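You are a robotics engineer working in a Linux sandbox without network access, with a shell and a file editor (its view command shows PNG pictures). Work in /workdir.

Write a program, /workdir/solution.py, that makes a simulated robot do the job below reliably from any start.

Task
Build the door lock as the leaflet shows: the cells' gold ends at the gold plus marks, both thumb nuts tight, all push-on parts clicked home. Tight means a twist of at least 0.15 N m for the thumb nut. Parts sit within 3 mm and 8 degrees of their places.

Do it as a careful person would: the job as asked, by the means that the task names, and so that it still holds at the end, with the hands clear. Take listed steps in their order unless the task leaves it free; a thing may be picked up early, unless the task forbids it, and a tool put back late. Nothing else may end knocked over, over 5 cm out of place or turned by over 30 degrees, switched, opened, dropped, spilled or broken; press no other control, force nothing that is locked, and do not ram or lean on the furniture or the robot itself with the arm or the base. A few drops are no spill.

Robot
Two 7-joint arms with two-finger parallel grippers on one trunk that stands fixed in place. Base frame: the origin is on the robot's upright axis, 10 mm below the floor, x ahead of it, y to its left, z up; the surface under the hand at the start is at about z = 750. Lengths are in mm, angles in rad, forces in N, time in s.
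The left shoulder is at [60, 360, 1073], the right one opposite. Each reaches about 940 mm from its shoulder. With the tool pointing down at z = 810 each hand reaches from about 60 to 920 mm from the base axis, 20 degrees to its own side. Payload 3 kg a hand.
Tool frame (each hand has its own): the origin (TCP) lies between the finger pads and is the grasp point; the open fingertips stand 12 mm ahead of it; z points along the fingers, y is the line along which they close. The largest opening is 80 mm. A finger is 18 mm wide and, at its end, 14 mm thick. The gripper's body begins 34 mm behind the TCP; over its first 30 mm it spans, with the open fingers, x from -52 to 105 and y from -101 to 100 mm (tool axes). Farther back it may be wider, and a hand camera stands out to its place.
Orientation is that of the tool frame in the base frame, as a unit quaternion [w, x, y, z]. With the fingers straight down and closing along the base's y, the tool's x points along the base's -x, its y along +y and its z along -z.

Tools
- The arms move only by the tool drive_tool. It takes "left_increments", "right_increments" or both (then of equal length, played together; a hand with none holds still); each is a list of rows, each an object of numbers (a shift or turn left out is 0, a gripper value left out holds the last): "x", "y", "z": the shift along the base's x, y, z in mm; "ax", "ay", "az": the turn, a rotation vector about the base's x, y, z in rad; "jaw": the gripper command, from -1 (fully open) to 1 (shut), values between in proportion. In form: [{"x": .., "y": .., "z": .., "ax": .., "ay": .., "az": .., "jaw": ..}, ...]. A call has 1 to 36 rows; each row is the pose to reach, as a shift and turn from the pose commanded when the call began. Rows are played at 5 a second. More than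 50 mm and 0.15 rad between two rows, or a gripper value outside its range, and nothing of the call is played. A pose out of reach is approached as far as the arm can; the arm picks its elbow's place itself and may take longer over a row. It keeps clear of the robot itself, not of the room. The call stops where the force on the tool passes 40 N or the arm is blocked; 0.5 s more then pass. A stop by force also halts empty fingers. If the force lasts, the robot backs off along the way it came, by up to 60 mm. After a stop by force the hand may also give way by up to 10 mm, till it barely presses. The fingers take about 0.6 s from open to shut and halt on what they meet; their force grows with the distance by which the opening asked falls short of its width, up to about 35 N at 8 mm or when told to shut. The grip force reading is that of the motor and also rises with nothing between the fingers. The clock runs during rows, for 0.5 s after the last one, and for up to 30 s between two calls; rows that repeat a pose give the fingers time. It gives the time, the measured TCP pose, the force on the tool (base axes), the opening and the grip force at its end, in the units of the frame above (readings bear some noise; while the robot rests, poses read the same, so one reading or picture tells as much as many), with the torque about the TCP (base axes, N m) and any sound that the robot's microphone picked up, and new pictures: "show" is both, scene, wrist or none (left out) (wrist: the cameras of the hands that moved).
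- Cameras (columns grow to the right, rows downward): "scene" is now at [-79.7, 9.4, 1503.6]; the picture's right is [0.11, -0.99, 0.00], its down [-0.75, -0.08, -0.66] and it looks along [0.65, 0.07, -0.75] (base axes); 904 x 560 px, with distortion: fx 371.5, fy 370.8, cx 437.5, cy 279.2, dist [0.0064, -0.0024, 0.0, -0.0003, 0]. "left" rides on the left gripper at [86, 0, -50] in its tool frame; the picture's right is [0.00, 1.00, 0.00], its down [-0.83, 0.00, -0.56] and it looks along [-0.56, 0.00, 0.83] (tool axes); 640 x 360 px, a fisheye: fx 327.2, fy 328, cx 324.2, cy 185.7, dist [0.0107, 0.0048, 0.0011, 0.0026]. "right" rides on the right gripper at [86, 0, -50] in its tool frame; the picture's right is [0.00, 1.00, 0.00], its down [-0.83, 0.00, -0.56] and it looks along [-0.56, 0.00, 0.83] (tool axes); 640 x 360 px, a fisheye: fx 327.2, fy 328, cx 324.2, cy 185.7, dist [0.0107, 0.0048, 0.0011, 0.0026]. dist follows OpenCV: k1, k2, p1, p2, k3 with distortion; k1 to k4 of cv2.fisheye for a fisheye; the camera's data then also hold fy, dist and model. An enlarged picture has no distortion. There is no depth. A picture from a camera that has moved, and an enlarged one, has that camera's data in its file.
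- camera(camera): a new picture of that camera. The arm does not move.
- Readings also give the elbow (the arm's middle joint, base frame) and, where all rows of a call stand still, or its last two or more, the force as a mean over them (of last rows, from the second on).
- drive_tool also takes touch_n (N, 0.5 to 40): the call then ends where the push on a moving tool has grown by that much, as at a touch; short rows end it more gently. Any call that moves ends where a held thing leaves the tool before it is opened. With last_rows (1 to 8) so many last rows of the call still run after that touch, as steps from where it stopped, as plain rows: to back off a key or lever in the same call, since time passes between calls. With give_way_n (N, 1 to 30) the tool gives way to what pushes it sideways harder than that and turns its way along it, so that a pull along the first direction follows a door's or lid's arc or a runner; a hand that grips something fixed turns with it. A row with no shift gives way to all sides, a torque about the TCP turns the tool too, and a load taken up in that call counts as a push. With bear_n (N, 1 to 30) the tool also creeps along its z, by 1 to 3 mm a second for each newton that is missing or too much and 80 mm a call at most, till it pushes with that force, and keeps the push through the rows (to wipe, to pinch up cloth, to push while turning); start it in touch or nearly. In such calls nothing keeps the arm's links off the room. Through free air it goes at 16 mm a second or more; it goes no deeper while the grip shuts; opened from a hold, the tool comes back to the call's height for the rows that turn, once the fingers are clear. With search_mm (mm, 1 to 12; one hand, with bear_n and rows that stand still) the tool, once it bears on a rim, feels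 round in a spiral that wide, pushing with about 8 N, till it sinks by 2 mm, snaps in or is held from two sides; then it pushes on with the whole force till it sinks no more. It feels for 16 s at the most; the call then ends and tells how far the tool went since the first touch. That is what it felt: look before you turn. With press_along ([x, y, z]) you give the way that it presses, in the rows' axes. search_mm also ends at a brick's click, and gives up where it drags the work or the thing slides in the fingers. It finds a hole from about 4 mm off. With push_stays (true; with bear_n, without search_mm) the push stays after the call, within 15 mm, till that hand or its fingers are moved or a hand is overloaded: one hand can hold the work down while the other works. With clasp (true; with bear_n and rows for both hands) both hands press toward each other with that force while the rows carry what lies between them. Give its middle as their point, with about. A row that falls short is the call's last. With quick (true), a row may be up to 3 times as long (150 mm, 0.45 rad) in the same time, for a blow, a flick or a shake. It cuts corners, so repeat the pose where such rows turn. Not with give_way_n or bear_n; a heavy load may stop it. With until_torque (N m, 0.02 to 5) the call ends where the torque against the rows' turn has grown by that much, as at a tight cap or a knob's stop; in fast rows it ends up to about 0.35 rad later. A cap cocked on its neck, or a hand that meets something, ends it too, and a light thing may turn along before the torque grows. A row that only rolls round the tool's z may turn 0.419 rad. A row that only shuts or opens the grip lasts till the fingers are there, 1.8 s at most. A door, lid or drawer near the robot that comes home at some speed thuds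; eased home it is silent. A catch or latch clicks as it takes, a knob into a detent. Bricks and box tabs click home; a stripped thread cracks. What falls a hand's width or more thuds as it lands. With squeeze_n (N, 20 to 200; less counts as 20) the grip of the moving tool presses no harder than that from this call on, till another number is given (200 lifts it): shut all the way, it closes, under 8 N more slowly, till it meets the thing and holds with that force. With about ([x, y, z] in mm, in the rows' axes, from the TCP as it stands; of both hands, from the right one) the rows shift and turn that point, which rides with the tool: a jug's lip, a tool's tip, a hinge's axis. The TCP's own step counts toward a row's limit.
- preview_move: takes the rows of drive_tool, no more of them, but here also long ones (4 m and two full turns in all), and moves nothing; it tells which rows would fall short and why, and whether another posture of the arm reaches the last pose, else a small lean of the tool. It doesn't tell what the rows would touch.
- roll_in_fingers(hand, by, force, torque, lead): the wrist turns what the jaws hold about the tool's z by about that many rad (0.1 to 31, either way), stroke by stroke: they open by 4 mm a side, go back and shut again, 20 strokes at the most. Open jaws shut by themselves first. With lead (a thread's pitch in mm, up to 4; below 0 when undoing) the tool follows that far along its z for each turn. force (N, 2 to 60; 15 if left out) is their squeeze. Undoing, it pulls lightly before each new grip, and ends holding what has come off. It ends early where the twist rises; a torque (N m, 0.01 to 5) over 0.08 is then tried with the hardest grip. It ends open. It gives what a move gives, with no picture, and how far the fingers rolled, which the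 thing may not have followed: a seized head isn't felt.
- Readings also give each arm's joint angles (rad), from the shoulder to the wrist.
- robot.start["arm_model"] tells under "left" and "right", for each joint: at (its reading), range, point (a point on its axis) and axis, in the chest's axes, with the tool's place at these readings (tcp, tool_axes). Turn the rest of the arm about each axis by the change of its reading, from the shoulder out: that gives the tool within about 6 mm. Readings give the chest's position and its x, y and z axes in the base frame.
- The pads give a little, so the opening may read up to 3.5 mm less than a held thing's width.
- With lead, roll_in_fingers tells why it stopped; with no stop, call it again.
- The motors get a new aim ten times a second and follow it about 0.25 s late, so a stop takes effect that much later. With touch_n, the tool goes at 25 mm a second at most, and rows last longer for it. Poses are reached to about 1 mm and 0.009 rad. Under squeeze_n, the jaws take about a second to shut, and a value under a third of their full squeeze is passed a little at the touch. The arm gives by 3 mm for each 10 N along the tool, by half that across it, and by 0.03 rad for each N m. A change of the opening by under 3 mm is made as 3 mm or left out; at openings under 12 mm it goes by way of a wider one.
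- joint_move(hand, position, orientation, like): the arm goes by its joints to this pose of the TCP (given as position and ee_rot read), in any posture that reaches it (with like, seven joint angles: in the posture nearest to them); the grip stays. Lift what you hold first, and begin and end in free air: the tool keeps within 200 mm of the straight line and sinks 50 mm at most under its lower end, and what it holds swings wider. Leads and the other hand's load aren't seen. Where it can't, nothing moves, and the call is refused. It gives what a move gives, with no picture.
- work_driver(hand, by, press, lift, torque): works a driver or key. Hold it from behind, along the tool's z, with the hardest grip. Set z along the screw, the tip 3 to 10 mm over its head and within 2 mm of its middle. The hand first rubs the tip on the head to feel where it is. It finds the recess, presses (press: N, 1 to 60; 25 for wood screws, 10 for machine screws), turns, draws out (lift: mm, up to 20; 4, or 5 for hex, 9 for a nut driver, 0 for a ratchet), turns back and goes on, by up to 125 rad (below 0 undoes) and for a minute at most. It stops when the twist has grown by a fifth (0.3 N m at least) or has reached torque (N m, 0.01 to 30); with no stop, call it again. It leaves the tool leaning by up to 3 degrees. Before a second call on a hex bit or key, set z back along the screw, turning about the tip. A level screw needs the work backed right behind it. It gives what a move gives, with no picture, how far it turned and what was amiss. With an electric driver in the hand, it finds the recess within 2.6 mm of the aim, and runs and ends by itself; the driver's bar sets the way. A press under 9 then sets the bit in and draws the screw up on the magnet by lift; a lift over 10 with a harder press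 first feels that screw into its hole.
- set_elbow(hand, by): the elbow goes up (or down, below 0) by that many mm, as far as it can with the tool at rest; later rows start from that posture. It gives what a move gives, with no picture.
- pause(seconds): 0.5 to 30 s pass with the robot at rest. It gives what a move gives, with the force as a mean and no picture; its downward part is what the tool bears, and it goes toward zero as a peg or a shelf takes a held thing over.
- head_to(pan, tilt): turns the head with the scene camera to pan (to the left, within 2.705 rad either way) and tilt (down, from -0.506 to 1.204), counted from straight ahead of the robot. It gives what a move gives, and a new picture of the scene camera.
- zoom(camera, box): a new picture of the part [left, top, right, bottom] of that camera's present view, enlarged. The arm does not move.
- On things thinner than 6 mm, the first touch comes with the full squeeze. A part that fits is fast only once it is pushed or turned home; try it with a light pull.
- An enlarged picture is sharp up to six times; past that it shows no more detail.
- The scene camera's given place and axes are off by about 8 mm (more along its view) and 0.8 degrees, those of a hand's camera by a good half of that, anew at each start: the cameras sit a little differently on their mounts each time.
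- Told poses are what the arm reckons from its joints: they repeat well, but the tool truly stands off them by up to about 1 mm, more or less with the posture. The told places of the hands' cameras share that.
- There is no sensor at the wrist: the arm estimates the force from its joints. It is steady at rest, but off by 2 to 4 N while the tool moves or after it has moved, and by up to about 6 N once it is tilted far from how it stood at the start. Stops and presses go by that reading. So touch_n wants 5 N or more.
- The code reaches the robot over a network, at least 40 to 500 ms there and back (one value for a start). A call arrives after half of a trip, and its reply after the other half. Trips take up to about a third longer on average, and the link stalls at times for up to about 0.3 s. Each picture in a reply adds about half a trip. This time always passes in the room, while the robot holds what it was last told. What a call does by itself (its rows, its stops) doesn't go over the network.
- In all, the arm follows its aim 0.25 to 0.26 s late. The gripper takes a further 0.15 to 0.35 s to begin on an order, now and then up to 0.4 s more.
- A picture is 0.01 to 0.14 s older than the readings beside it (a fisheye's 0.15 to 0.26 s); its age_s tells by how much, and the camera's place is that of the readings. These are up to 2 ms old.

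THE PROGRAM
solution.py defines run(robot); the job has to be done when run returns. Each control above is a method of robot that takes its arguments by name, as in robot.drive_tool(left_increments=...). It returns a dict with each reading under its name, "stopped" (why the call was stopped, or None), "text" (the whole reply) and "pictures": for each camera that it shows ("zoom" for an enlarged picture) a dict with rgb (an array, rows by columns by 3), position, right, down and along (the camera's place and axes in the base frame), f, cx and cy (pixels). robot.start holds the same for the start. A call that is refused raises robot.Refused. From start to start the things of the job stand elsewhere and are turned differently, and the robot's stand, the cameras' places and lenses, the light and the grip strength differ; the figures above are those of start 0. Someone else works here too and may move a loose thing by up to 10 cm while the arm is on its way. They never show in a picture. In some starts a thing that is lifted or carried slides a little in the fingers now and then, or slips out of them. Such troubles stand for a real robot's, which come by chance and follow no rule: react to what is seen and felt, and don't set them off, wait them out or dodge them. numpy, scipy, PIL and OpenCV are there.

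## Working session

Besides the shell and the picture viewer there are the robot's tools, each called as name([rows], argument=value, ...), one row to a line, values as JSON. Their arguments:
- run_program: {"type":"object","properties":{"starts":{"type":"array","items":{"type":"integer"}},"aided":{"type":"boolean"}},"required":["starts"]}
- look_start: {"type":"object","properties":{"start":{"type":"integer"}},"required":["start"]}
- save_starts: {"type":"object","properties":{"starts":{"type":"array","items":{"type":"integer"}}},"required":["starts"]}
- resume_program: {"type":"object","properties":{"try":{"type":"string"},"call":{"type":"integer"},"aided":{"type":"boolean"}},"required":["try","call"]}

Start 0 reads:
clock: 0.0
left_position: [509.5, 269.2, 1004.6]
left_ee_rot: [-0.001, 0.0, 1.0, 0.0]
left_ft_force: [0.0, 0.0, 0.0]
left_moment: [0.0, 0.0, 0.0]
left_width: 80.0
left_grasp_force: 0.1
left_joint angles: [0.099, -0.178, 0.098, 2.456, 0.023, 0.866, 0.182]
left_elbow: [84.1, 349.0, 1399.0]
right_position: [543.9, -118.5, 1052.9]
right_ee_rot: [0.0, 0.001, 1.0, 0.0]
right_ft_force: [0.0, 0.0, 0.0]
right_moment: [0.0, 0.0, 0.0]
right_width: 80.0
right_grasp_force: 0.1
right_joint angles: [0.394, -0.002, 0.068, 2.119, 0.0, 1.025, 0.464]
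right_elbow: [133.2, -323.1, 1389.1]
chest position: [0.0, -0.1, 1073.1]
chest axes: [[1.0, -0.0003, 0.0], [0.0003, 1.0, 0.0], [0.0, 0.0, 1.0]]
head pan, tilt: [0.11, 0.853]
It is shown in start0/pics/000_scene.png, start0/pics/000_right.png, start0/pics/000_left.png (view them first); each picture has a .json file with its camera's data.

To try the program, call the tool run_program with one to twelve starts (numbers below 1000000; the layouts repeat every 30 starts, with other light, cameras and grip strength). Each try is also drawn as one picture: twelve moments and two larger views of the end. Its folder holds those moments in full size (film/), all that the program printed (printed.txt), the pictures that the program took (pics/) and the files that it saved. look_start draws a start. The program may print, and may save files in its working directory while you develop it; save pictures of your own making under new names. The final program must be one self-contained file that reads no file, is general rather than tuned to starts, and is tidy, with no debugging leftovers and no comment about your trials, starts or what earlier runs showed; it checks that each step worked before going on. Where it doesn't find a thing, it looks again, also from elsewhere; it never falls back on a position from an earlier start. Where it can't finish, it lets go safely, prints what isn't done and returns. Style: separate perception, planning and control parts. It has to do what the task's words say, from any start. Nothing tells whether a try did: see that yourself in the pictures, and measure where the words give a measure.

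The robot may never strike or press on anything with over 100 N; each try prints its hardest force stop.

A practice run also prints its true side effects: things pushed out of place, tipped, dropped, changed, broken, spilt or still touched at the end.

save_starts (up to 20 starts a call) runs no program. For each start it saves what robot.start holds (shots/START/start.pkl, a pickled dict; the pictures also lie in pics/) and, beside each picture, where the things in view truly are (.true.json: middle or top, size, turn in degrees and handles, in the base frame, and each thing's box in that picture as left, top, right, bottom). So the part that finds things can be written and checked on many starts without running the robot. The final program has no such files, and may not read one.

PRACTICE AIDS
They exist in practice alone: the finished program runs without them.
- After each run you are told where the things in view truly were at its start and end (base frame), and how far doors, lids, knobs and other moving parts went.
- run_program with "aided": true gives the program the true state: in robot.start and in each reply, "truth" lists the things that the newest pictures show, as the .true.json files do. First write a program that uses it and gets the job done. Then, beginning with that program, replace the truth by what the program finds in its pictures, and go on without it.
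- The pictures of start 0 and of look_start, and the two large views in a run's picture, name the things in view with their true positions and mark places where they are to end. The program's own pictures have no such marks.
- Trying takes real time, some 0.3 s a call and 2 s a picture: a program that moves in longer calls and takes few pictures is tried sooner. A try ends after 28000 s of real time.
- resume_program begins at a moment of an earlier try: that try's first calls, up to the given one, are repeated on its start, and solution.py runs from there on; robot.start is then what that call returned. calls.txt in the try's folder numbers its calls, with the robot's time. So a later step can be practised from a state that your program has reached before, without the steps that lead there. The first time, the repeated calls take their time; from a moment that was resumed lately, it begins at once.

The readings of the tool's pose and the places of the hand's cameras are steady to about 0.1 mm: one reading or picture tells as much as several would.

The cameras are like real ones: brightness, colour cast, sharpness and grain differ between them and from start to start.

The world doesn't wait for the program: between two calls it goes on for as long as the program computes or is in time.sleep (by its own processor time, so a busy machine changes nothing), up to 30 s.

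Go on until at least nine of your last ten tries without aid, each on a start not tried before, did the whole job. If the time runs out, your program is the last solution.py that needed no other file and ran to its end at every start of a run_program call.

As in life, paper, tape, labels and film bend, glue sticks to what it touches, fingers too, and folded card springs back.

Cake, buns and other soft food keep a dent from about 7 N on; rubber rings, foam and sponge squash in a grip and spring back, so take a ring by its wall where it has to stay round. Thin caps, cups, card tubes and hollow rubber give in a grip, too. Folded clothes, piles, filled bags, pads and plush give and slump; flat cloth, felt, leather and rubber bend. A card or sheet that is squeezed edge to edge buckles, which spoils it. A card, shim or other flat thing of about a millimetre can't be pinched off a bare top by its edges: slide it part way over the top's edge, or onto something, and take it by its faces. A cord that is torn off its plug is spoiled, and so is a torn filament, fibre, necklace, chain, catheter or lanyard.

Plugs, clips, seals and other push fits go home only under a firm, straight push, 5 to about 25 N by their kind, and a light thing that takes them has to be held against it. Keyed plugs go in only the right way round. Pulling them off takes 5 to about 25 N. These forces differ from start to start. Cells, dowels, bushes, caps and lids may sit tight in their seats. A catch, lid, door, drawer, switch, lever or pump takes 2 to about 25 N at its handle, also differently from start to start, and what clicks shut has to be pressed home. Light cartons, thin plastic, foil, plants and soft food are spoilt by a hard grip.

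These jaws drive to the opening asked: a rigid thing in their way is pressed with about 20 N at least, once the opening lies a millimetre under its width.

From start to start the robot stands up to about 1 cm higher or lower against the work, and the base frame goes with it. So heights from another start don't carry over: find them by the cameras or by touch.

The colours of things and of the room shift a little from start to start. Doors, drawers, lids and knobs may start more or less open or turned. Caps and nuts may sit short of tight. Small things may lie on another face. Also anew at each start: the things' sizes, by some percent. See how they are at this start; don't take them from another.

```bash
cd /workdir && ls -laR . | head -50 && cat start0/pics/*.json && nproc && free -g && python3 -c "import cv2, scipy, numpy; print(cv2.__version__, scipy.__version__, numpy.__version__)"
```

```text
.:
total 16
drwxr-xr-x  4 agent agent 4096 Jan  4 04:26 .
drwxr-xr-x 22 root  root  4096 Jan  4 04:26 ..
drwxr-xr-x  2 agent agent 4096 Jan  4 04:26 pics
drwxr-xr-x  3 agent agent 4096 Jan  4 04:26 start0

./pics:
total 8
drwxr-xr-x 2 agent agent 4096 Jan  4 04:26 .
drwxr-xr-x 4 agent agent 4096 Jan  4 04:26 ..

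./start0:
total 12
drwxr-xr-x 3 agent agent 4096 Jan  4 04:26 .
drwxr-xr-x 4 agent agent 4096 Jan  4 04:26 ..
drwxr-xr-x 2 agent agent 4096 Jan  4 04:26 pics

./start0/pics:
total 1388
drwxr-xr-x 2 agent agent   4096 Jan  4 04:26 .
drwxr-xr-x 3 agent agent   4096 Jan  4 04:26 ..
-rw-r--r-- 1 agent agent    268 Jan  1  1970 000_left.json
-rw-r--r-- 1 agent agent 291999 Jan  1  1970 000_left.png
-rw-r--r-- 1 agent agent    267 Jan  1  1970 000_right.json
-rw-r--r-- 1 agent agent 332082 Jan  1  1970 000_right.png
-rw-r--r-- 1 agent agent    266 Jan  1  1970 000_scene.json
-rw-r--r-- 1 agent agent 766215 Jan  1  1970 000_scene.png
{"position": [424.0, 268.2, 1054.2], "right": [0.0025, 1.0, 0.0005], "down": [0.8275, -0.0023, 0.5615], "along": [0.5615, -0.001, -0.8275], "f": 327.2, "cx": 324.2, "cy": 185.7, "fy": 328.0, "dist": [0.0107, 0.0048, 0.0011, 0.0026], "model": "fisheye", "age_s": 0.193}{"position": [458.1, -119.2, 1104.5], "right": [0.0028, 1.0, -0.0005], "down": [0.827, -0.002, 0.5622], "along": [0.5622, -0.002, -0.827], "f": 327.2, "cx": 324.2, "cy": 185.7, "fy": 328.0, "dist": [0.0107, 0.0048, 0.0011, 0.0026], "model": "fisheye", "age_s": 0.224}{"position": [-79.7, 9.4, 1503.6], "right": [0.11, -0.9939, 0.0], "down": [-0.7494, -0.083, -0.6569], "along": [0.6529, 0.0723, -0.754], "f": 371.5, "cx": 437.5, "cy": 279.2, "fy": 370.8, "dist": [0.0064, -0.0024, 0.0, -0.0003, 0], "model": "radial", "age_s": 0.032}2
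               total        used        free      shared  buff/cache   available
Mem:               3           0           3           0           0           3
Swap:              0           0           0
4.12.0 1.16.1 2.3.5
```

View /workdir/start0/pics/000_scene.png

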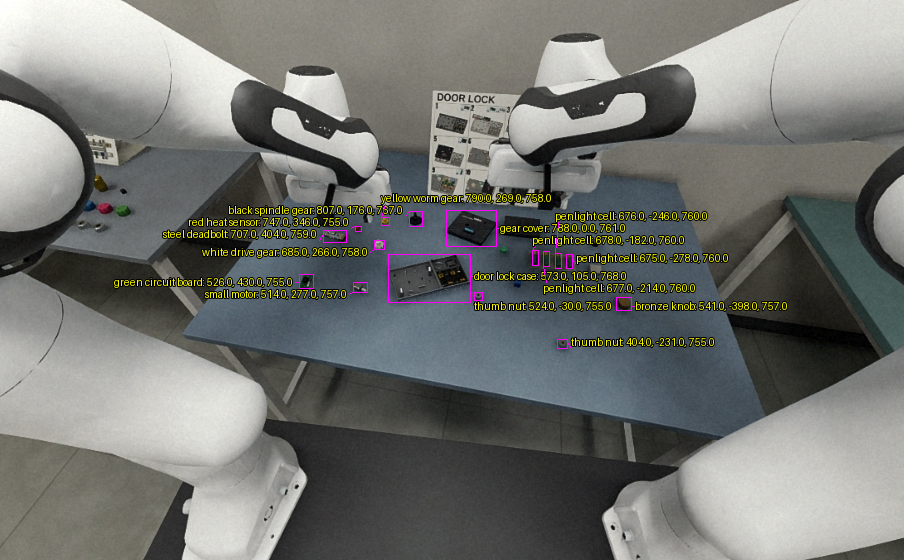

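View /workdir/start0/pics/000_right.png

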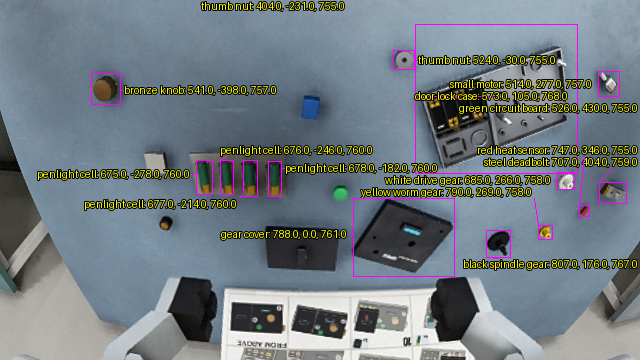

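View /workdir/start0/pics/000_left.png

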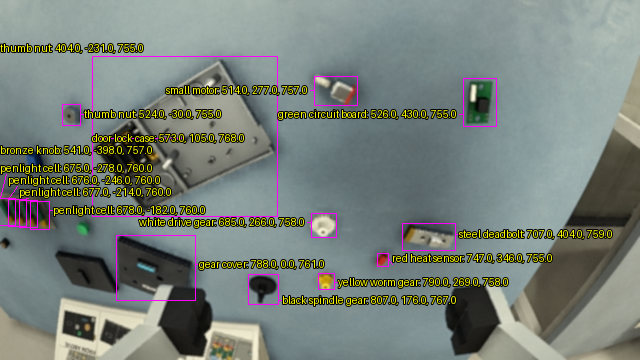

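save_starts(starts=[0,1,2,3,4,5,6,7,8,9,10,11,12,13,14,15,16,17,18,19])

```text
shots/0: start.pkl, pics/000_scene.true.json, pics/000_right.true.json, pics/000_left.true.json
shots/1: start.pkl, pics/000_scene.true.json, pics/000_right.true.json, pics/000_left.true.json
shots/2: start.pkl, pics/000_scene.true.json, pics/000_right.true.json, pics/000_left.true.json
shots/3: start.pkl, pics/000_scene.true.json, pics/000_right.true.json, pics/000_left.true.json
shots/4: start.pkl, pics/000_scene.true.json, pics/000_right.true.json, pics/000_left.true.json
shots/5: start.pkl, pics/000_scene.true.json, pics/000_right.true.json, pics/000_left.true.json
shots/6: start.pkl, pics/000_scene.true.json, pics/000_right.true.json, pics/000_left.true.json
shots/7: start.pkl, pics/000_scene.true.json, pics/000_right.true.json, pics/000_left.true.json
shots/8: start.pkl, pics/000_scene.true.json, pics/000_right.true.json, pics/000_left.true.json
shots/9: start.pkl, pics/000_scene.true.json, pics/000_right.true.json, pics/000_left.true.json
shots/10: start.pkl, pics/000_scene.true.json, pics/000_right.true.json, pics/000_left.true.json
shots/11: start.pkl, pics/000_scene.true.json, pics/000_right.true.json, pics/000_left.true.json
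shots/12: start.pkl, pics/000_scene.true.json, pics/000_right.true.json, pics/000_left.true.json
shots/13: start.pkl, pics/000_scene.true.json, pics/000_right.true.json, pics/000_left.true.json
shots/14: start.pkl, pics/000_scene.true.json, pics/000_right.true.json, pics/000_left.true.json
shots/15: start.pkl, pics/000_scene.true.json, pics/000_right.true.json, pics/000_left.true.json
shots/16: start.pkl, pics/000_scene.true.json, pics/000_right.true.json, pics/000_left.true.json
shots/17: start.pkl, pics/000_scene.true.json, pics/000_right.true.json, pics/000_left.true.json
shots/18: start.pkl, pics/000_scene.true.json, pics/000_right.true.json, pics/000_left.true.json
shots/19: start.pkl, pics/000_scene.true.json, pics/000_right.true.json, pics/000_left.true.json
```

```bash
cd /workdir && ls -R shots | head -30; ls pics | head; cat shots/0/pics/*scene*.true.json
```

```text
shots:
0
1
10
11
12
13
14
15
16
17
18
19
2
3
4
5
6
7
8
9

shots/0:
pics
start.pkl

shots/0/pics:
000_left.json
000_left.png
000_left.true.json
{"time_s": 0.0, "things": [{"name": "door lock case", "centre": [573.0, 105.0, 768.0], "size": [197.0, 108.0, 38.0], "yaw": -66.0, "tilt": 0, "foot_top_z": [749.0, 787.0], "box": [388, 254, 470, 302]}, {"name": "steel deadbolt", "centre": [707.0, 404.0, 759.0], "size": [66.0, 22.0, 18.0], "yaw": 76.0, "tilt": 0, "foot_top_z": [749.0, 768.0], "box": [323, 230, 346, 242]}, {"name": "black spindle gear", "centre": [807.0, 176.0, 767.0], "size": [40.0, 40.0, 35.0], "yaw": 141.0, "tilt": 0, "foot_top_z": [749.0, 784.0], "box": [409, 211, 422, 226]}, {"name": "white drive gear", "centre": [685.0, 266.0, 758.0], "size": [27.0, 27.0, 18.0], "yaw": -77.0, "tilt": 0, "foot_top_z": [749.0, 767.0], "box": [374, 240, 384, 249]}, {"name": "yellow worm gear", "centre": [790.0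, 269.0, 758.0], "size": [20.0, 20.0, 18.0], "yaw": -149.0, "tilt": 0, "foot_top_z": [749.0, 767.0], "box": [381, 217, 389, 225]}, {"name": "green circuit board", "centre": [526.0, 430.0, 755.0], "size": [47.0, 26.0, 12.0], "yaw": 6.0, "tilt": 0, "foot_top_z": [750.0, 761.0], "box": [299, 274, 313, 288]}, {"name": "gear cover", "centre": [788.0, 0.0, 761.0], "size": [117.0, 108.0, 24.0], "yaw": -114.0, "tilt": 0, "foot_top_z": [749.0, 773.0], "box": [446, 210, 496, 246]}, {"name": "penlight cell", "centre": [678.0, -182.0, 760.0], "size": [13.0, 47.0, 13.0], "yaw": -92.0, "tilt": 11, "foot_top_z": [752.0, 768.0], "box": [532, 250, 538, 265]}, {"name": "penlight cell", "centre": [677.0, -214.0, 760.0], "size": [13.0, 47.0, 13.0], "yaw": -92.0, "tilt": 11, "foot_top_z": [752.0, 768.0], "box": [543, 251, 549, 266]}, {"name": "penlight cell", "centre": [676.0, -246.0, 760.0], "size": [13.0, 47.0, 13.0], "yaw": -92.0, "tilt": 11, "foot_top_z": [752.0, 768.0], "box": [555, 253, 561, 268]}, {"name": "penlight cell", "centre": [675.0, -278.0, 760.0], "size": [13.0, 47.0, 13.0], "yaw": -92.0, "tilt": 11, "foot_top_z": [752.0, 768.0], "box": [566, 254, 572, 268]}, {"name": "small motor", "centre": [514.0, 277.0, 757.0], "size": [38.0, 19.0, 15.0], "yaw": -116.0, "tilt": 0, "foot_top_z": [749.0, 764.0], "box": [353, 282, 367, 292]}, {"name": "red heat sensor", "centre": [747.0, 346.0, 755.0], "size": [11.0, 11.0, 16.0], "yaw": -23.0, "tilt": 90, "foot_top_z": [749.0, 761.0], "box": [355, 226, 361, 231]}, {"name": "thumb nut", "centre": [524.0, -30.0, 755.0], "size": [21.0, 21.0, 11.0], "yaw": 90.0, "tilt": 0, "foot_top_z": [750.0, 761.0], "box": [474, 292, 482, 300]}, {"name": "thumb nut", "centre": [404.0, -231.0, 755.0], "size": [21.0, 21.0, 11.0], "yaw": -156.0, "tilt": 0, "foot_top_z":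 [750.0, 761.0], "box": [557, 339, 567, 348]}, {"name": "bronze knob", "centre": [541.0, -398.0, 757.0], "size": [32.0, 32.0, 15.0], "yaw": -139.0, "tilt": 0, "foot_top_z": [750.0, 765.0], "box": [616, 297, 631, 310]}]}
```

save_starts(starts=[20,21,22,23,24,25,26,27,28,29])

```text
shots/20: start.pkl, pics/000_scene.true.json, pics/000_right.true.json, pics/000_left.true.json
shots/21: start.pkl, pics/000_scene.true.json, pics/000_right.true.json, pics/000_left.true.json
shots/22: start.pkl, pics/000_scene.true.json, pics/000_right.true.json, pics/000_left.true.json
shots/23: start.pkl, pics/000_scene.true.json, pics/000_right.true.json, pics/000_left.true.json
shots/24: start.pkl, pics/000_scene.true.json, pics/000_right.true.json, pics/000_left.true.json
shots/25: start.pkl, pics/000_scene.true.json, pics/000_right.true.json, pics/000_left.true.json
shots/26: start.pkl, pics/000_scene.true.json, pics/000_right.true.json, pics/000_left.true.json
shots/27: start.pkl, pics/000_scene.true.json, pics/000_right.true.json, pics/000_left.true.json
shots/28: start.pkl, pics/000_scene.true.json, pics/000_right.true.json, pics/000_left.true.json
shots/29: start.pkl, pics/000_scene.true.json, pics/000_right.true.json, pics/000_left.true.json
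```

```bash
cd /workdir && python3 -c "
import pickle, json
s=pickle.load(open('shots/0/start.pkl','rb'))
for k,v in s.items():
    if k=='pictures':
        for kk,vv in v.items(): print(kk,{a:(b if a!='rgb' else b.shape) for a,b in vv.items()})
    else: print(k,repr(v))
for c in ['scene','left','right']:
    for t in json.load(open(f'shots/0/pics/000_{c}.true.json'))['things']: print(c,t)
"
```

```text
stopped None
text 'clock: 0.0\nleft_position: [509.5, 269.2, 1004.6]\nleft_ee_rot: [-0.001, 0.0, 1.0, 0.0]\nleft_ft_force: [0.0, 0.0, 0.0]\nleft_moment: [0.0, 0.0, 0.0]\nleft_width: 80.0\nleft_grasp_force: 0.1\nleft_joint angles: [0.099, -0.178, 0.098, 2.456, 0.023, 0.866, 0.182]\nleft_elbow: [84.1, 349.0, 1399.0]\nright_position: [543.9, -118.5, 1052.9]\nright_ee_rot: [0.0, 0.001, 1.0, 0.0]\nright_ft_force: [0.0, 0.0, 0.0]\nright_moment: [0.0, 0.0, 0.0]\nright_width: 80.0\nright_grasp_force: 0.1\nright_joint angles: [0.394, -0.002, 0.068, 2.119, 0.0, 1.025, 0.464]\nright_elbow: [133.2, -323.1, 1389.1]\nchest position: [0.0, -0.1, 1073.1]\nchest axes: [[1.0, -0.0003, 0.0], [0.0003, 1.0, 0.0], [0.0, 0.0, 1.0]]\nhead pan, tilt: [0.11, 0.853]'
clock 0.0
left_position [509.5, 269.2, 1004.6]
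left_ee_rot [-0.001, 0.0, 1.0, 0.0]
left_ft_force [0.0, 0.0, 0.0]
left_moment [0.0, 0.0, 0.0]
left_width 80.0
left_grasp_force 0.1
left_joint angles [0.099, -0.178, 0.098, 2.456, 0.023, 0.866, 0.182]
left_elbow [84.1, 349.0, 1399.0]
right_position [543.9, -118.5, 1052.9]
right_ee_rot [0.0, 0.001, 1.0, 0.0]
right_ft_force [0.0, 0.0, 0.0]
right_moment [0.0, 0.0, 0.0]
right_width 80.0
right_grasp_force 0.1
right_joint angles [0.394, -0.002, 0.068, 2.119, 0.0, 1.025, 0.464]
right_elbow [133.2, -323.1, 1389.1]
chest position [0.0, -0.1, 1073.1]
chest axes [[1.0, -0.0003, 0.0], [0.0003, 1.0, 0.0], [0.0, 0.0, 1.0]]
head pan, tilt [0.11, 0.853]
scene {'position': array([ -79.7,    9.4, 1503.6]), 'right': array([ 0.11  , -0.9939,  0.    ]), 'down': array([-0.7494, -0.083 , -0.6569]), 'along': array([ 0.6529,  0.0723, -0.754 ]), 'f': 371.5, 'cx': 437.5, 'cy': 279.2, 'fy': 370.8, 'dist': array([ 0.0064, -0.0024,  0.    , -0.0003,  0.    ]), 'model': 'radial', 'age_s': 0.032, 'rgb': (560, 904, 3)}
right {'position': array([ 458.1, -119.2, 1104.5]), 'right': array([ 2.8e-03,  1.0e+00, -5.0e-04]), 'down': array([ 0.827 , -0.002 ,  0.5622]), 'along': array([ 0.5622, -0.002 , -0.827 ]), 'f': 327.2, 'cx': 324.2, 'cy': 185.7, 'fy': 328.0, 'dist': array([0.0107, 0.0048, 0.0011, 0.0026]), 'model': 'fisheye', 'age_s': 0.224, 'rgb': (360, 640, 3)}
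left {'position': array([ 424. ,  268.2, 1054.2]), 'right': array([2.5e-03, 1.0e+00, 5.0e-04]), 'down': array([ 0.8275, -0.0023,  0.5615]), 'along': array([ 0.5615, -0.001 , -0.8275]), 'f': 327.2, 'cx': 324.2, 'cy': 185.7, 'fy': 328.0, 'dist': array([0.0107, 0.0048, 0.0011, 0.0026]), 'model': 'fisheye', 'age_s': 0.193, 'rgb': (360, 640, 3)}
arm_model {'left': {'at': [0.10018, -0.1782, 0.09791, 2.45568, 0.02251, 0.86481, 0.18186], 'range': [[-2.86234, 2.86234], [-1.72788, 1.72788], [-2.86234, 2.86234], [0.10472, 3.03687], [-2.86234, 2.86234], [-0.57596, 3.12414], [-3.64774, 2.07694]], 'point': [[60.0, 360.0, 0.0], [60.0, 360.0, 0.0], [4.3, 365.6, 311.0], [83.8, 349.5, 325.6], [423.3, 285.2, 138.7], [423.3, 285.2, 138.7], [509.7, 269.3, 31.6]], 'axis': [[0.0, 0.0, -1.0], [0.1, 0.995, 0.0], [0.1764, -0.0177, -0.9842], [0.1953, 0.9806, 0.0173], [-0.7476, 0.1374, 0.6498], [0.181, 0.9835, 0.0003], [0.0013, -0.0005, 1.0]], 'slides': [False, False, False, False, False, False, False], 'tcp': [509.6, 269.4, -68.4], 'tool_axes': [[-1.0, 0.0002, 0.0013], [0.0002, 1.0, 0.0005], [-0.0013, 0.0005, -1.0]]}, 'right': {'at': [0.39532, -0.00105, 0.06789, 2.11848, -0.00035, 1.02451, 0.46391], 'range': [[-2.86234, 2.86234], [-1.72788, 1.72788], [-2.86234, 2.86234], [0.10472, 3.03687], [-2.86234, 2.86234], [-0.57596, 3.12414], [-3.64774, 2.07694]], 'point': [[60.0, -360.0, 0.0], [60.0, -360.0, 0.0], [59.7, -360.1, 316.0], [133.5, -323.3, 316.1], [465.3, -157.5, 187.0], [465.3, -157.5, 187.0], [544.1, -118.3, 79.9]], 'axis': [[0.0, 0.0, 1.0], [-0.385, 0.9229, 0.0], [-0.001, -0.0004, 1.0], [-0.4468, 0.8946, -0.0001], [0.7643, 0.3817, -0.5198], [-0.447, 0.8946, -0.0003], [-0.0001, -0.0004, -1.0]], 'slides': [False, False, False, False, False, False, False], 'tcp': [544.0, -118.3, -20.1], 'tool_axes':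 [[-1.0, 0.0006, 0.0001], [0.0006, 1.0, -0.0004], [-0.0001, -0.0004, -1.0]]}}
scene {'name': 'door lock case', 'centre': [573.0, 105.0, 768.0], 'size': [197.0, 108.0, 38.0], 'yaw': -66.0, 'tilt': 0, 'foot_top_z': [749.0, 787.0], 'box': [388, 254, 470, 302]}
scene {'name': 'steel deadbolt', 'centre': [707.0, 404.0, 759.0], 'size': [66.0, 22.0, 18.0], 'yaw': 76.0, 'tilt': 0, 'foot_top_z': [749.0, 768.0], 'box': [323, 230, 346, 242]}
scene {'name': 'black spindle gear', 'centre': [807.0, 176.0, 767.0], 'size': [40.0, 40.0, 35.0], 'yaw': 141.0, 'tilt': 0, 'foot_top_z': [749.0, 784.0], 'box': [409, 211, 422, 226]}
scene {'name': 'white drive gear', 'centre': [685.0, 266.0, 758.0], 'size': [27.0, 27.0, 18.0], 'yaw': -77.0, 'tilt': 0, 'foot_top_z': [749.0, 767.0], 'box': [374, 240, 384, 249]}
scene {'name': 'yellow worm gear', 'centre': [790.0, 269.0, 758.0], 'size': [20.0, 20.0, 18.0], 'yaw': -149.0, 'tilt': 0, 'foot_top_z': [749.0, 767.0], 'box': [381, 217, 389, 225]}
scene {'name': 'green circuit board', 'centre': [526.0, 430.0, 755.0], 'size': [47.0, 26.0, 12.0], 'yaw': 6.0, 'tilt': 0, 'foot_top_z': [750.0, 761.0], 'box': [299, 274, 313, 288]}
scene {'name': 'gear cover', 'centre': [788.0, 0.0, 761.0], 'size': [117.0, 108.0, 24.0], 'yaw': -114.0, 'tilt': 0, 'foot_top_z': [749.0, 773.0], 'box': [446, 210, 496, 246]}
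scene {'name': 'penlight cell', 'centre': [678.0, -182.0, 760.0], 'size': [13.0, 47.0, 13.0], 'yaw': -92.0, 'tilt': 11, 'foot_top_z': [752.0, 768.0], 'box': [532, 250, 538, 265]}
scene {'name': 'penlight cell', 'centre': [677.0, -214.0, 760.0], 'size': [13.0, 47.0, 13.0], 'yaw': -92.0, 'tilt': 11, 'foot_top_z': [752.0, 768.0], 'box': [543, 251, 549, 266]}
scene {'name': 'penlight cell', 'centre': [676.0, -246.0, 760.0], 'size': [13.0, 47.0, 13.0], 'yaw': -92.0, 'tilt': 11, 'foot_top_z': [752.0, 768.0], 'box': [555, 253, 561, 268]}
scene {'name': 'penlight cell', 'centre': [675.0, -278.0, 760.0], 'size': [13.0, 47.0, 13.0], 'yaw': -92.0, 'tilt': 11, 'foot_top_z': [752.0, 768.0], 'box': [566, 254, 572, 268]}
scene {'name': 'small motor', 'centre': [514.0, 277.0, 757.0], 'size': [38.0, 19.0, 15.0], 'yaw': -116.0, 'tilt': 0, 'foot_top_z': [749.0, 764.0], 'box': [353, 282, 367, 292]}
scene {'name': 'red heat sensor', 'centre': [747.0, 346.0, 755.0], 'size': [11.0, 11.0, 16.0], 'yaw': -23.0, 'tilt': 90, 'foot_top_z': [749.0, 761.0], 'box': [355, 226, 361, 231]}
scene {'name': 'thumb nut', 'centre': [524.0, -30.0, 755.0], 'size': [21.0, 21.0, 11.0], 'yaw': 90.0, 'tilt': 0, 'foot_top_z': [750.0, 761.0], 'box': [474, 292, 482, 300]}
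scene {'name': 'thumb nut', 'centre': [404.0, -231.0, 755.0], 'size': [21.0, 21.0, 11.0], 'yaw': -156.0, 'tilt': 0, 'foot_top_z': [750.0, 761.0], 'box': [557, 339, 567, 348]}
scene {'name': 'bronze knob', 'centre': [541.0, -398.0, 757.0], 'size': [32.0, 32.0, 15.0], 'yaw': -139.0, 'tilt': 0, 'foot_top_z': [750.0, 765.0], 'box': [616, 297, 631, 310]}
left {'name': 'door lock case', 'centre': [573.0, 105.0, 768.0], 'size': [197.0, 108.0, 38.0], 'yaw': -66.0, 'tilt': 0, 'foot_top_z': [749.0, 787.0], 'box': [92, 56, 277, 216]}
left {'name': 'steel deadbolt', 'centre': [707.0, 404.0, 759.0], 'size': [66.0, 22.0, 18.0], 'yaw': 76.0, 'tilt': 0, 'foot_top_z': [749.0, 768.0], 'box': [402, 223, 455, 250]}
left {'name': 'black spindle gear', 'centre': [807.0, 176.0, 767.0], 'size': [40.0, 40.0, 35.0], 'yaw': 141.0, 'tilt': 0, 'foot_top_z': [749.0, 784.0], 'box': [248, 274, 278, 304]}
left {'name': 'white drive gear', 'centre': [685.0, 266.0, 758.0], 'size': [27.0, 27.0, 18.0], 'yaw': -77.0, 'tilt': 0, 'foot_top_z': [749.0, 767.0], 'box': [311, 213, 336, 237]}
left {'name': 'yellow worm gear', 'centre': [790.0, 269.0, 758.0], 'size': [20.0, 20.0, 18.0], 'yaw': -149.0, 'tilt': 0, 'foot_top_z': [749.0, 767.0], 'box': [318, 273, 334, 289]}
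left {'name': 'green circuit board', 'centre': [526.0, 430.0, 755.0], 'size': [47.0, 26.0, 12.0], 'yaw': 6.0, 'tilt': 0, 'foot_top_z': [750.0, 761.0], 'box': [463, 78, 496, 126]}
left {'name': 'gear cover', 'centre': [788.0, 0.0, 761.0], 'size': [117.0, 108.0, 24.0], 'yaw': -114.0, 'tilt': 0, 'foot_top_z': [749.0, 773.0], 'box': [116, 235, 195, 300]}
left {'name': 'penlight cell', 'centre': [678.0, -182.0, 760.0], 'size': [13.0, 47.0, 13.0], 'yaw': -92.0, 'tilt': 11, 'foot_top_z': [752.0, 768.0], 'box': [30, 201, 49, 229]}
left {'name': 'penlight cell', 'centre': [677.0, -214.0, 760.0], 'size': [13.0, 47.0, 13.0], 'yaw': -92.0, 'tilt': 11, 'foot_top_z': [752.0, 768.0], 'box': [19, 200, 37, 227]}
left {'name': 'penlight cell', 'centre': [676.0, -246.0, 760.0], 'size': [13.0, 47.0, 13.0], 'yaw': -92.0, 'tilt': 11, 'foot_top_z': [752.0, 768.0], 'box': [8, 199, 26, 226]}
left {'name': 'penlight cell', 'centre': [675.0, -278.0, 760.0], 'size': [13.0, 47.0, 13.0], 'yaw': -92.0, 'tilt': 11, 'foot_top_z': [752.0, 768.0], 'box': [-2, 198, 15, 225]}
left {'name': 'small motor', 'centre': [514.0, 277.0, 757.0], 'size': [38.0, 19.0, 15.0], 'yaw': -116.0, 'tilt': 0, 'foot_top_z': [749.0, 764.0], 'box': [314, 76, 357, 105]}
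left {'name': 'red heat sensor', 'centre': [747.0, 346.0, 755.0], 'size': [11.0, 11.0, 16.0], 'yaw': -23.0, 'tilt': 90, 'foot_top_z': [749.0, 761.0], 'box': [377, 253, 388, 266]}
left {'name': 'thumb nut', 'centre': [524.0, -30.0, 755.0], 'size': [21.0, 21.0, 11.0], 'yaw': 90.0, 'tilt': 0, 'foot_top_z': [750.0, 761.0], 'box': [62, 104, 80, 125]}
left {'name': 'thumb nut', 'centre': [404.0, -231.0, 755.0], 'size': [21.0, 21.0, 11.0], 'yaw': -156.0, 'tilt': 0, 'foot_top_z': [750.0, 761.0], 'box': [-46, 40, -33, 61]}
left {'name': 'bronze knob', 'centre': [541.0, -398.0, 757.0], 'size': [32.0, 32.0, 15.0], 'yaw': -139.0, 'tilt': 0, 'foot_top_z': [750.0, 765.0], 'box': [-58, 135, -48, 157]}
right {'name': 'door lock case', 'centre': [573.0, 105.0, 768.0], 'size': [197.0, 108.0, 38.0], 'yaw': -66.0, 'tilt': 0, 'foot_top_z': [749.0, 787.0], 'box': [415, 24, 577, 173]}
right {'name': 'steel deadbolt', 'centre': [707.0, 404.0, 759.0], 'size': [66.0, 22.0, 18.0], 'yaw': 76.0, 'tilt': 0, 'foot_top_z': [749.0, 768.0], 'box': [599, 182, 626, 203]}
right {'name': 'black spindle gear', 'centre': [807.0, 176.0, 767.0], 'size': [40.0, 40.0, 35.0], 'yaw': 141.0, 'tilt': 0, 'foot_top_z': [749.0, 784.0], 'box': [486, 230, 510, 257]}
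right {'name': 'white drive gear', 'centre': [685.0, 266.0, 758.0], 'size': [27.0, 27.0, 18.0], 'yaw': -77.0, 'tilt': 0, 'foot_top_z': [749.0, 767.0], 'box': [557, 172, 574, 189]}
right {'name': 'yellow worm gear', 'centre': [790.0, 269.0, 758.0], 'size': [20.0, 20.0, 18.0], 'yaw': -149.0, 'tilt': 0, 'foot_top_z': [749.0, 767.0], 'box': [538, 225, 552, 239]}
right {'name': 'green circuit board', 'centre': [526.0, 430.0, 755.0], 'size': [47.0, 26.0, 12.0], 'yaw': 6.0, 'tilt': 0, 'foot_top_z': [750.0, 761.0], 'box': [645, 81, 669, 117]}
right {'name': 'gear cover', 'centre': [788.0, 0.0, 761.0], 'size': [117.0, 108.0, 24.0], 'yaw': -114.0, 'tilt': 0, 'foot_top_z': [749.0, 773.0], 'box': [353, 198, 454, 276]}
right {'name': 'penlight cell', 'centre': [678.0, -182.0, 760.0], 'size': [13.0, 47.0, 13.0], 'yaw': -92.0, 'tilt': 11, 'foot_top_z': [752.0, 768.0], 'box': [268, 161, 281, 196]}
right {'name': 'penlight cell', 'centre': [677.0, -214.0, 760.0], 'size': [13.0, 47.0, 13.0], 'yaw': -92.0, 'tilt': 11, 'foot_top_z': [752.0, 768.0], 'box': [243, 160, 257, 196]}
right {'name': 'penlight cell', 'centre': [676.0, -246.0, 760.0], 'size': [13.0, 47.0, 13.0], 'yaw': -92.0, 'tilt': 11, 'foot_top_z': [752.0, 768.0], 'box': [220, 160, 233, 194]}
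right {'name': 'penlight cell', 'centre': [675.0, -278.0, 760.0], 'size': [13.0, 47.0, 13.0], 'yaw': -92.0, 'tilt': 11, 'foot_top_z': [752.0, 768.0], 'box': [196, 160, 212, 194]}
right {'name': 'small motor', 'centre': [514.0, 277.0, 757.0], 'size': [38.0, 19.0, 15.0], 'yaw': -116.0, 'tilt': 0, 'foot_top_z': [749.0, 764.0], 'box': [598, 71, 619, 96]}
right {'name': 'red heat sensor', 'centre': [747.0, 346.0, 755.0], 'size': [11.0, 11.0, 16.0], 'yaw': -23.0, 'tilt': 90, 'foot_top_z': [749.0, 761.0], 'box': [579, 205, 589, 216]}
right {'name': 'thumb nut', 'centre': [524.0, -30.0, 755.0], 'size': [21.0, 21.0, 11.0], 'yaw': 90.0, 'tilt': 0, 'foot_top_z': [750.0, 761.0], 'box': [393, 50, 414, 69]}
right {'name': 'thumb nut', 'centre': [404.0, -231.0, 755.0], 'size': [21.0, 21.0, 11.0], 'yaw': -156.0, 'tilt': 0, 'foot_top_z': [750.0, 761.0], 'box': [201, -57, 226, -35]}
right {'name': 'bronze knob', 'centre': [541.0, -398.0, 757.0], 'size': [32.0, 32.0, 15.0], 'yaw': -139.0, 'tilt': 0, 'foot_top_z': [750.0, 765.0], 'box': [91, 73, 120, 104]}
```

```bash
cd /workdir && cat > solution.py << 'EOF'
import numpy as np, pickle
from PIL import Image
def run(robot):
    rows=[{"x":-10*i,"y":-40*i,"z":5*i} for i in range(1,9)]
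    lrows=[{"x":-10*i,"y":25*i,"z":5*i} for i in range(1,9)]
    r=robot.drive_tool(right_increments=rows,left_increments=lrows,show="both")
    print(r["text"])
    print({k:v for k,v in r.items() if k not in("pictures","text")})
    for box in ([420,80,560,210],[425,85,495,150],[485,85,555,150],[425,140,495,205],[485,140,555,205],[380,240,490,310],[440,195,560,255],[500,235,600,295],[290,200,430,300]):
        r=robot.zoom(camera="scene",box=box)
        p=r["pictures"]["zoom"]
        print(r["text"]); print({k:(v if k!="rgb" else v.shape) for k,v in p.items()})
EOF
```

```text
(no output)
```

run_program(starts=[0])

```text
start 0: the program ran to its end; ended at 5 s after 10 calls; force stops 0; side effects: none; picture: runs/003_start0/film.png
truly, at the start (base frame, mm): door lock case middle [573.0, 105.0, 768.0], turned -66.0 degrees; steel deadbolt middle [707.0, 404.0, 759.0], turned 76.0 degrees; black spindle gear middle [807.0, 176.0, 767.0], turned 141.0 degrees; white drive gear middle [685.0, 266.0, 758.0], turned -77.0 degrees; yellow worm gear middle [790.0, 269.0, 758.0], turned -149.0 degrees; green circuit board middle [526.0, 430.0, 755.0], turned 6.0 degrees; gear cover middle [788.0, 0.0, 761.0], turned -114.0 degrees; penlight cell middle [678.0, -182.0, 760.0], turned -92.0 degrees; penlight cell middle [677.0, -214.0, 760.0], turned -92.0 degrees; penlight cell middle [676.0, -246.0, 760.0], turned -92.0 degrees; penlight cell middle [675.0, -278.0, 760.0], turned -92.0 degrees; small motor middle [514.0, 277.0, 757.0], turned -116.0 degrees; red heat sensor middle [747.0, 346.0, 755.0], turned -23.0 degrees; thumb nut middle [524.0, -30.0, 755.0], turned 90.0 degrees; thumb nut middle [404.0, -231.0, 755.0], turned -156.0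 degrees; bronze knob middle [541.0, -398.0, 757.0], turned -139.0 degrees
truly, at the end (base frame, mm): door lock case middle [573.0, 105.0, 768.0], turned -66.0 degrees; steel deadbolt middle [707.0, 404.0, 759.0], turned 76.0 degrees; black spindle gear middle [807.0, 176.0, 767.0], turned 141.0 degrees; white drive gear middle [685.0, 266.0, 758.0], turned -77.0 degrees; yellow worm gear middle [790.0, 269.0, 758.0], turned -149.0 degrees; green circuit board middle [526.0, 430.0, 755.0], turned 6.0 degrees; gear cover middle [788.0, 0.0, 761.0], turned -114.0 degrees; penlight cell middle [678.0, -182.0, 760.0], turned -92.0 degrees; penlight cell middle [677.0, -214.0, 760.0], turned -92.0 degrees; penlight cell middle [676.0, -246.0, 760.0], turned -92.0 degrees; penlight cell middle [675.0, -278.0, 760.0], turned -92.0 degrees; small motor middle [514.0, 277.0, 757.0], turned -116.0 degrees; red heat sensor middle [747.0, 346.0, 755.0], turned -23.0 degrees; thumb nut middle [524.0, -30.0, 755.0], turned 90.0 degrees; thumb nut middle [404.0, -231.0, 755.0], turned -156.0 degrees; bronze knob middle [541.0, -398.0, 757.0], turned -139.0 degrees
13.2, 'cx': 224.1, 'cy': 865.0, 'age_s': 0.024, 'rgb': (564, 904, 3)}
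8.69 times; it has an f, cx and cy of its own
{'position': array([ -79.7,    9.4, 1503.6]), 'right': array([ 0.1103, -0.9939,  0.    ]), 'down': array([-0.7494, -0.0832, -0.6569]), 'along': array([ 0.6529,  0.0725, -0.754 ]), 'f': 3228.4, 'cx': 256.4, 'cy': 1688.2, 'age_s': 0.025, 'rgb': (564, 904, 3)}
8.68 times; it has an f, cx and cy of its own
{'position': array([ -79.7,    9.4, 1503.6]), 'right': array([ 0.1103, -0.9939,  0.    ]), 'down': array([-0.7494, -0.0832, -0.6569]), 'along': array([ 0.6529,  0.0725, -0.754 ]), 'f': 3224.3, 'cx': -263.4, 'cy': 1686.0, 'age_s': 0.046, 'rgb': (564, 904, 3)}
8.68 times; it has an f, cx and cy of its own
{'position': array([ -79.7,    9.4, 1503.6]), 'right': array([ 0.1103, -0.9939,  0.    ]), 'down': array([-0.7494, -0.0832, -0.6569]), 'along': array([ 0.6528,  0.0725, -0.754 ]), 'f': 3224.3, 'cx': 256.7, 'cy': 1209.4, 'age_s': 0.034, 'rgb': (564, 904, 3)}
8.67 times; it has an f, cx and cy of its own
{'position': array([ -79.7,    9.4, 1503.6]), 'right': array([ 0.1103, -0.9939,  0.    ]), 'down': array([-0.7494, -0.0832, -0.6569]), 'along': array([ 0.6528,  0.0725, -0.754 ]), 'f': 3220.3, 'cx': -262.9, 'cy': 1207.9, 'age_s': 0.035, 'rgb': (564, 904, 3)}
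8.04 times; it has an f, cx and cy of its own
{'position': array([ -79.7,    9.4, 1503.6]), 'right': array([ 0.1103, -0.9939,  0.    ]), 'down': array([-0.7494, -0.0832, -0.6569]), 'along': array([ 0.6528,  0.0725, -0.754 ]), 'f': 2988.6, 'cx': 471.9, 'cy': 315.9, 'age_s': 0.023, 'rgb': (564, 904, 3)}
7.53 times; it has an f, cx and cy of its own
{'position': array([ -79.7,    9.4, 1503.6]), 'right': array([ 0.1103, -0.9939,  0.    ]), 'down': array([-0.7494, -0.0832, -0.6569]), 'along': array([ 0.6528,  0.0725, -0.754 ]), 'f': 2798.6, 'cx': -18.8, 'cy': 691.0, 'age_s': 0.054, 'rgb': (564, 904, 3)}
9.06 times; it has an f, cx and cy of its own
{'position': array([ -79.7,    9.4, 1503.6]), 'right': array([ 0.1103, -0.9939,  0.    ]), 'down': array([-0.7494, -0.0832, -0.6569]), 'along': array([ 0.6528,  0.0725, -0.754 ]), 'f': 3364.3, 'cx': -566.3, 'cy': 410.8, 'age_s': 0.032, 'rgb': (564, 904, 3)}
5.63 times; it has an f, cx and cy of its own
{'position': array([ -79.7,    9.4, 1503.6]), 'right': array([ 0.1103, -0.9939,  0.    ]), 'down': array([-0.7494, -0.0832, -0.6569]), 'along': array([ 0.6528,  0.0725, -0.754 ]), 'f': 2092.7, 'cx': 888.0, 'cy': 446.7, 'age_s': 0.03, 'rgb': (564, 904, 3)}
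```

```bash
cd /workdir && ls -R runs/003_start0; head -c 3000 runs/003_start0/printed.txt; cat runs/003_start0/calls.txt
```

```text
runs/003_start0:
calls.txt
film
film.png
pics
printed.txt
solution.py

runs/003_start0/film:
00_0s.png
01_0s.png
02_0s.png
03_3s.png
04_3s.png
05_3s.png
06_3s.png
07_3s.png
08_3s.png
09_5s.png
10_5s.png
11_5s.png

runs/003_start0/pics:
000_left.json
000_left.png
000_right.json
000_right.png
000_scene.json
000_scene.png
001_left.json
001_left.png
001_right.json
001_right.png
001_scene.json
001_scene.png
002_zoom.json
002_zoom.png
003_zoom.json
003_zoom.png
004_zoom.json
004_zoom.png
005_zoom.json
005_zoom.png
006_zoom.json
006_zoom.png
007_zoom.json
007_zoom.png
008_zoom.json
008_zoom.png
009_zoom.json
009_zoom.png
010_zoom.json
010_zoom.png
clock: 3.0
left_position: [429.3, 469.7, 1044.1]
left_ee_rot: [-0.001, 0.0, 1.0, 0.0]
left_ft_force: [-0.3, -1.4, 0.0]
left_moment: [0.19, -0.13, -0.04]
left_width: 80.0
left_grasp_force: 0.0
left_joint angles: [-0.105, -0.475, -0.178, 2.616, -0.098, 0.998, -0.211]
left_elbow: [-13.9, 366.8, 1390.9]
right_position: [464.3, -437.5, 1092.7]
right_ee_rot: [0.0, 0.0, 1.0, 0.0]
right_ft_force: [1.0, 1.6, 1.0]
right_moment: [-0.27, 0.04, -0.03]
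right_width: 80.0
right_grasp_force: 0.2
right_joint angles: [0.105, -0.449, -0.267, 2.456, -0.127, 1.124, -0.08]
right_elbow: [-2.9, -388.0, 1391.9]
left joints allow a turn about the tool's z of: [4.189, -3.142]
right joints allow a turn about the tool's z of: [2.269, -4.363]
chest position: [-0.1, -0.1, 1073.1]
chest axes: [[1.0, 0.0, 0.0001], [0.0, 1.0, 0.0], [-0.0001, 0.0, 1.0]]
head pan, tilt: [0.11, 0.853]
{'stopped': None, 'clock': 3.0, 'left_position': [429.3, 469.7, 1044.1], 'left_ee_rot': [-0.001, 0.0, 1.0, 0.0], 'left_ft_force': [-0.3, -1.4, 0.0], 'left_moment': [0.19, -0.13, -0.04], 'left_width': 80.0, 'left_grasp_force': 0.0, 'left_joint angles': [-0.105, -0.475, -0.178, 2.616, -0.098, 0.998, -0.211], 'left_elbow': [-13.9, 366.8, 1390.9], 'right_position': [464.3, -437.5, 1092.7], 'right_ee_rot': [0.0, 0.0, 1.0, 0.0], 'right_ft_force': [1.0, 1.6, 1.0], 'right_moment': [-0.27, 0.04, -0.03], 'right_width': 80.0, 'right_grasp_force': 0.2, 'right_joint angles': [0.105, -0.449, -0.267, 2.456, -0.127, 1.124, -0.08], 'right_elbow': [-2.9, -388.0, 1391.9], "left joints allow a turn about the tool's z of": [4.189, -3.142], "right joints allow a turn about the tool's z of": [2.269, -4.363], 'chest position': [-0.1, -0.1, 1073.1], 'chest axes': [[1.0, 0.0, 0.0001], [0.0, 1.0, 0.0], [-0.0001, 0.0, 1.0]], 'head pan, tilt': [0.11, 0.853]}
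4.34 times; it has an f, cx and cy of its own
{'position': array([ -79.7,    9.4, 1503.6]), 'right': array([ 0.1103, -0.9939,  0.    ]), 'down': array([-0.7494, -0.0832, -0.6568]), 'along': array([ 0.6528,  0.0725, -0.754 ]), 'f': 1613.2, 'cx': 224.1, 'cy': 865.0, 'age_s': 0.024, 'rgb': (564, 904, 3)}
8.69 times; it has an f, cx and cy of its own
{'position': array([ -79.7,    9.4, 1503.6]), 'right': array([ 0.1103, -0.9939,  0.    ]), 'down': array([-0.7494, -0.0832, -0.6569]), 'along': array([ 0.6529,  0.0725, -0.754 ]), 'f': 3228.4, 'cx': 256.4, 'cy': 1688.2, 'age_s': 0.025, 'rgb': (564, 904, 3)}
8.68 times; it has an f, cx and cy of its own
{'position': array([ -79.7,    9.4, 1503.6]), 'right': array([ 0.1103, -0.9939,  0.    ]), 'down': array([-0.7494, -0.0832, -0.6569]), 'along': array([ 0.6529,  0.0725, -0.754 ]), 'f': 3224.3, 'cx': -263.4, 'cy': 1686.0, 'age_s': 0.046, 'rgb': (564, 904, 3)}
8.68 times; it has an f, cx and cy of its own
{'position': array([ -79.7,    9.4, 1503.6]), 'right': array([ 0.1103, -0.9939,  0.    ]), 'down': array([-0.7494, -0.0832, -0.6569]), 'along': array([ 0.6528,  0.0725, -0.754 ]), 'f': 3224.3, 'cx': 256.7, 'cy': 1209.4, 'age_s': 0.034, 'r1 3.0 s drive_tool
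2 3.3 s zoom
3 3.5 s zoom
4 3.7 s zoom
5 4.0 s zoom
6 4.2 s zoom
7 4.4 s zoom
8 4.6 s zoom
9 4.8 s zoom
10 5.0 s zoom
```

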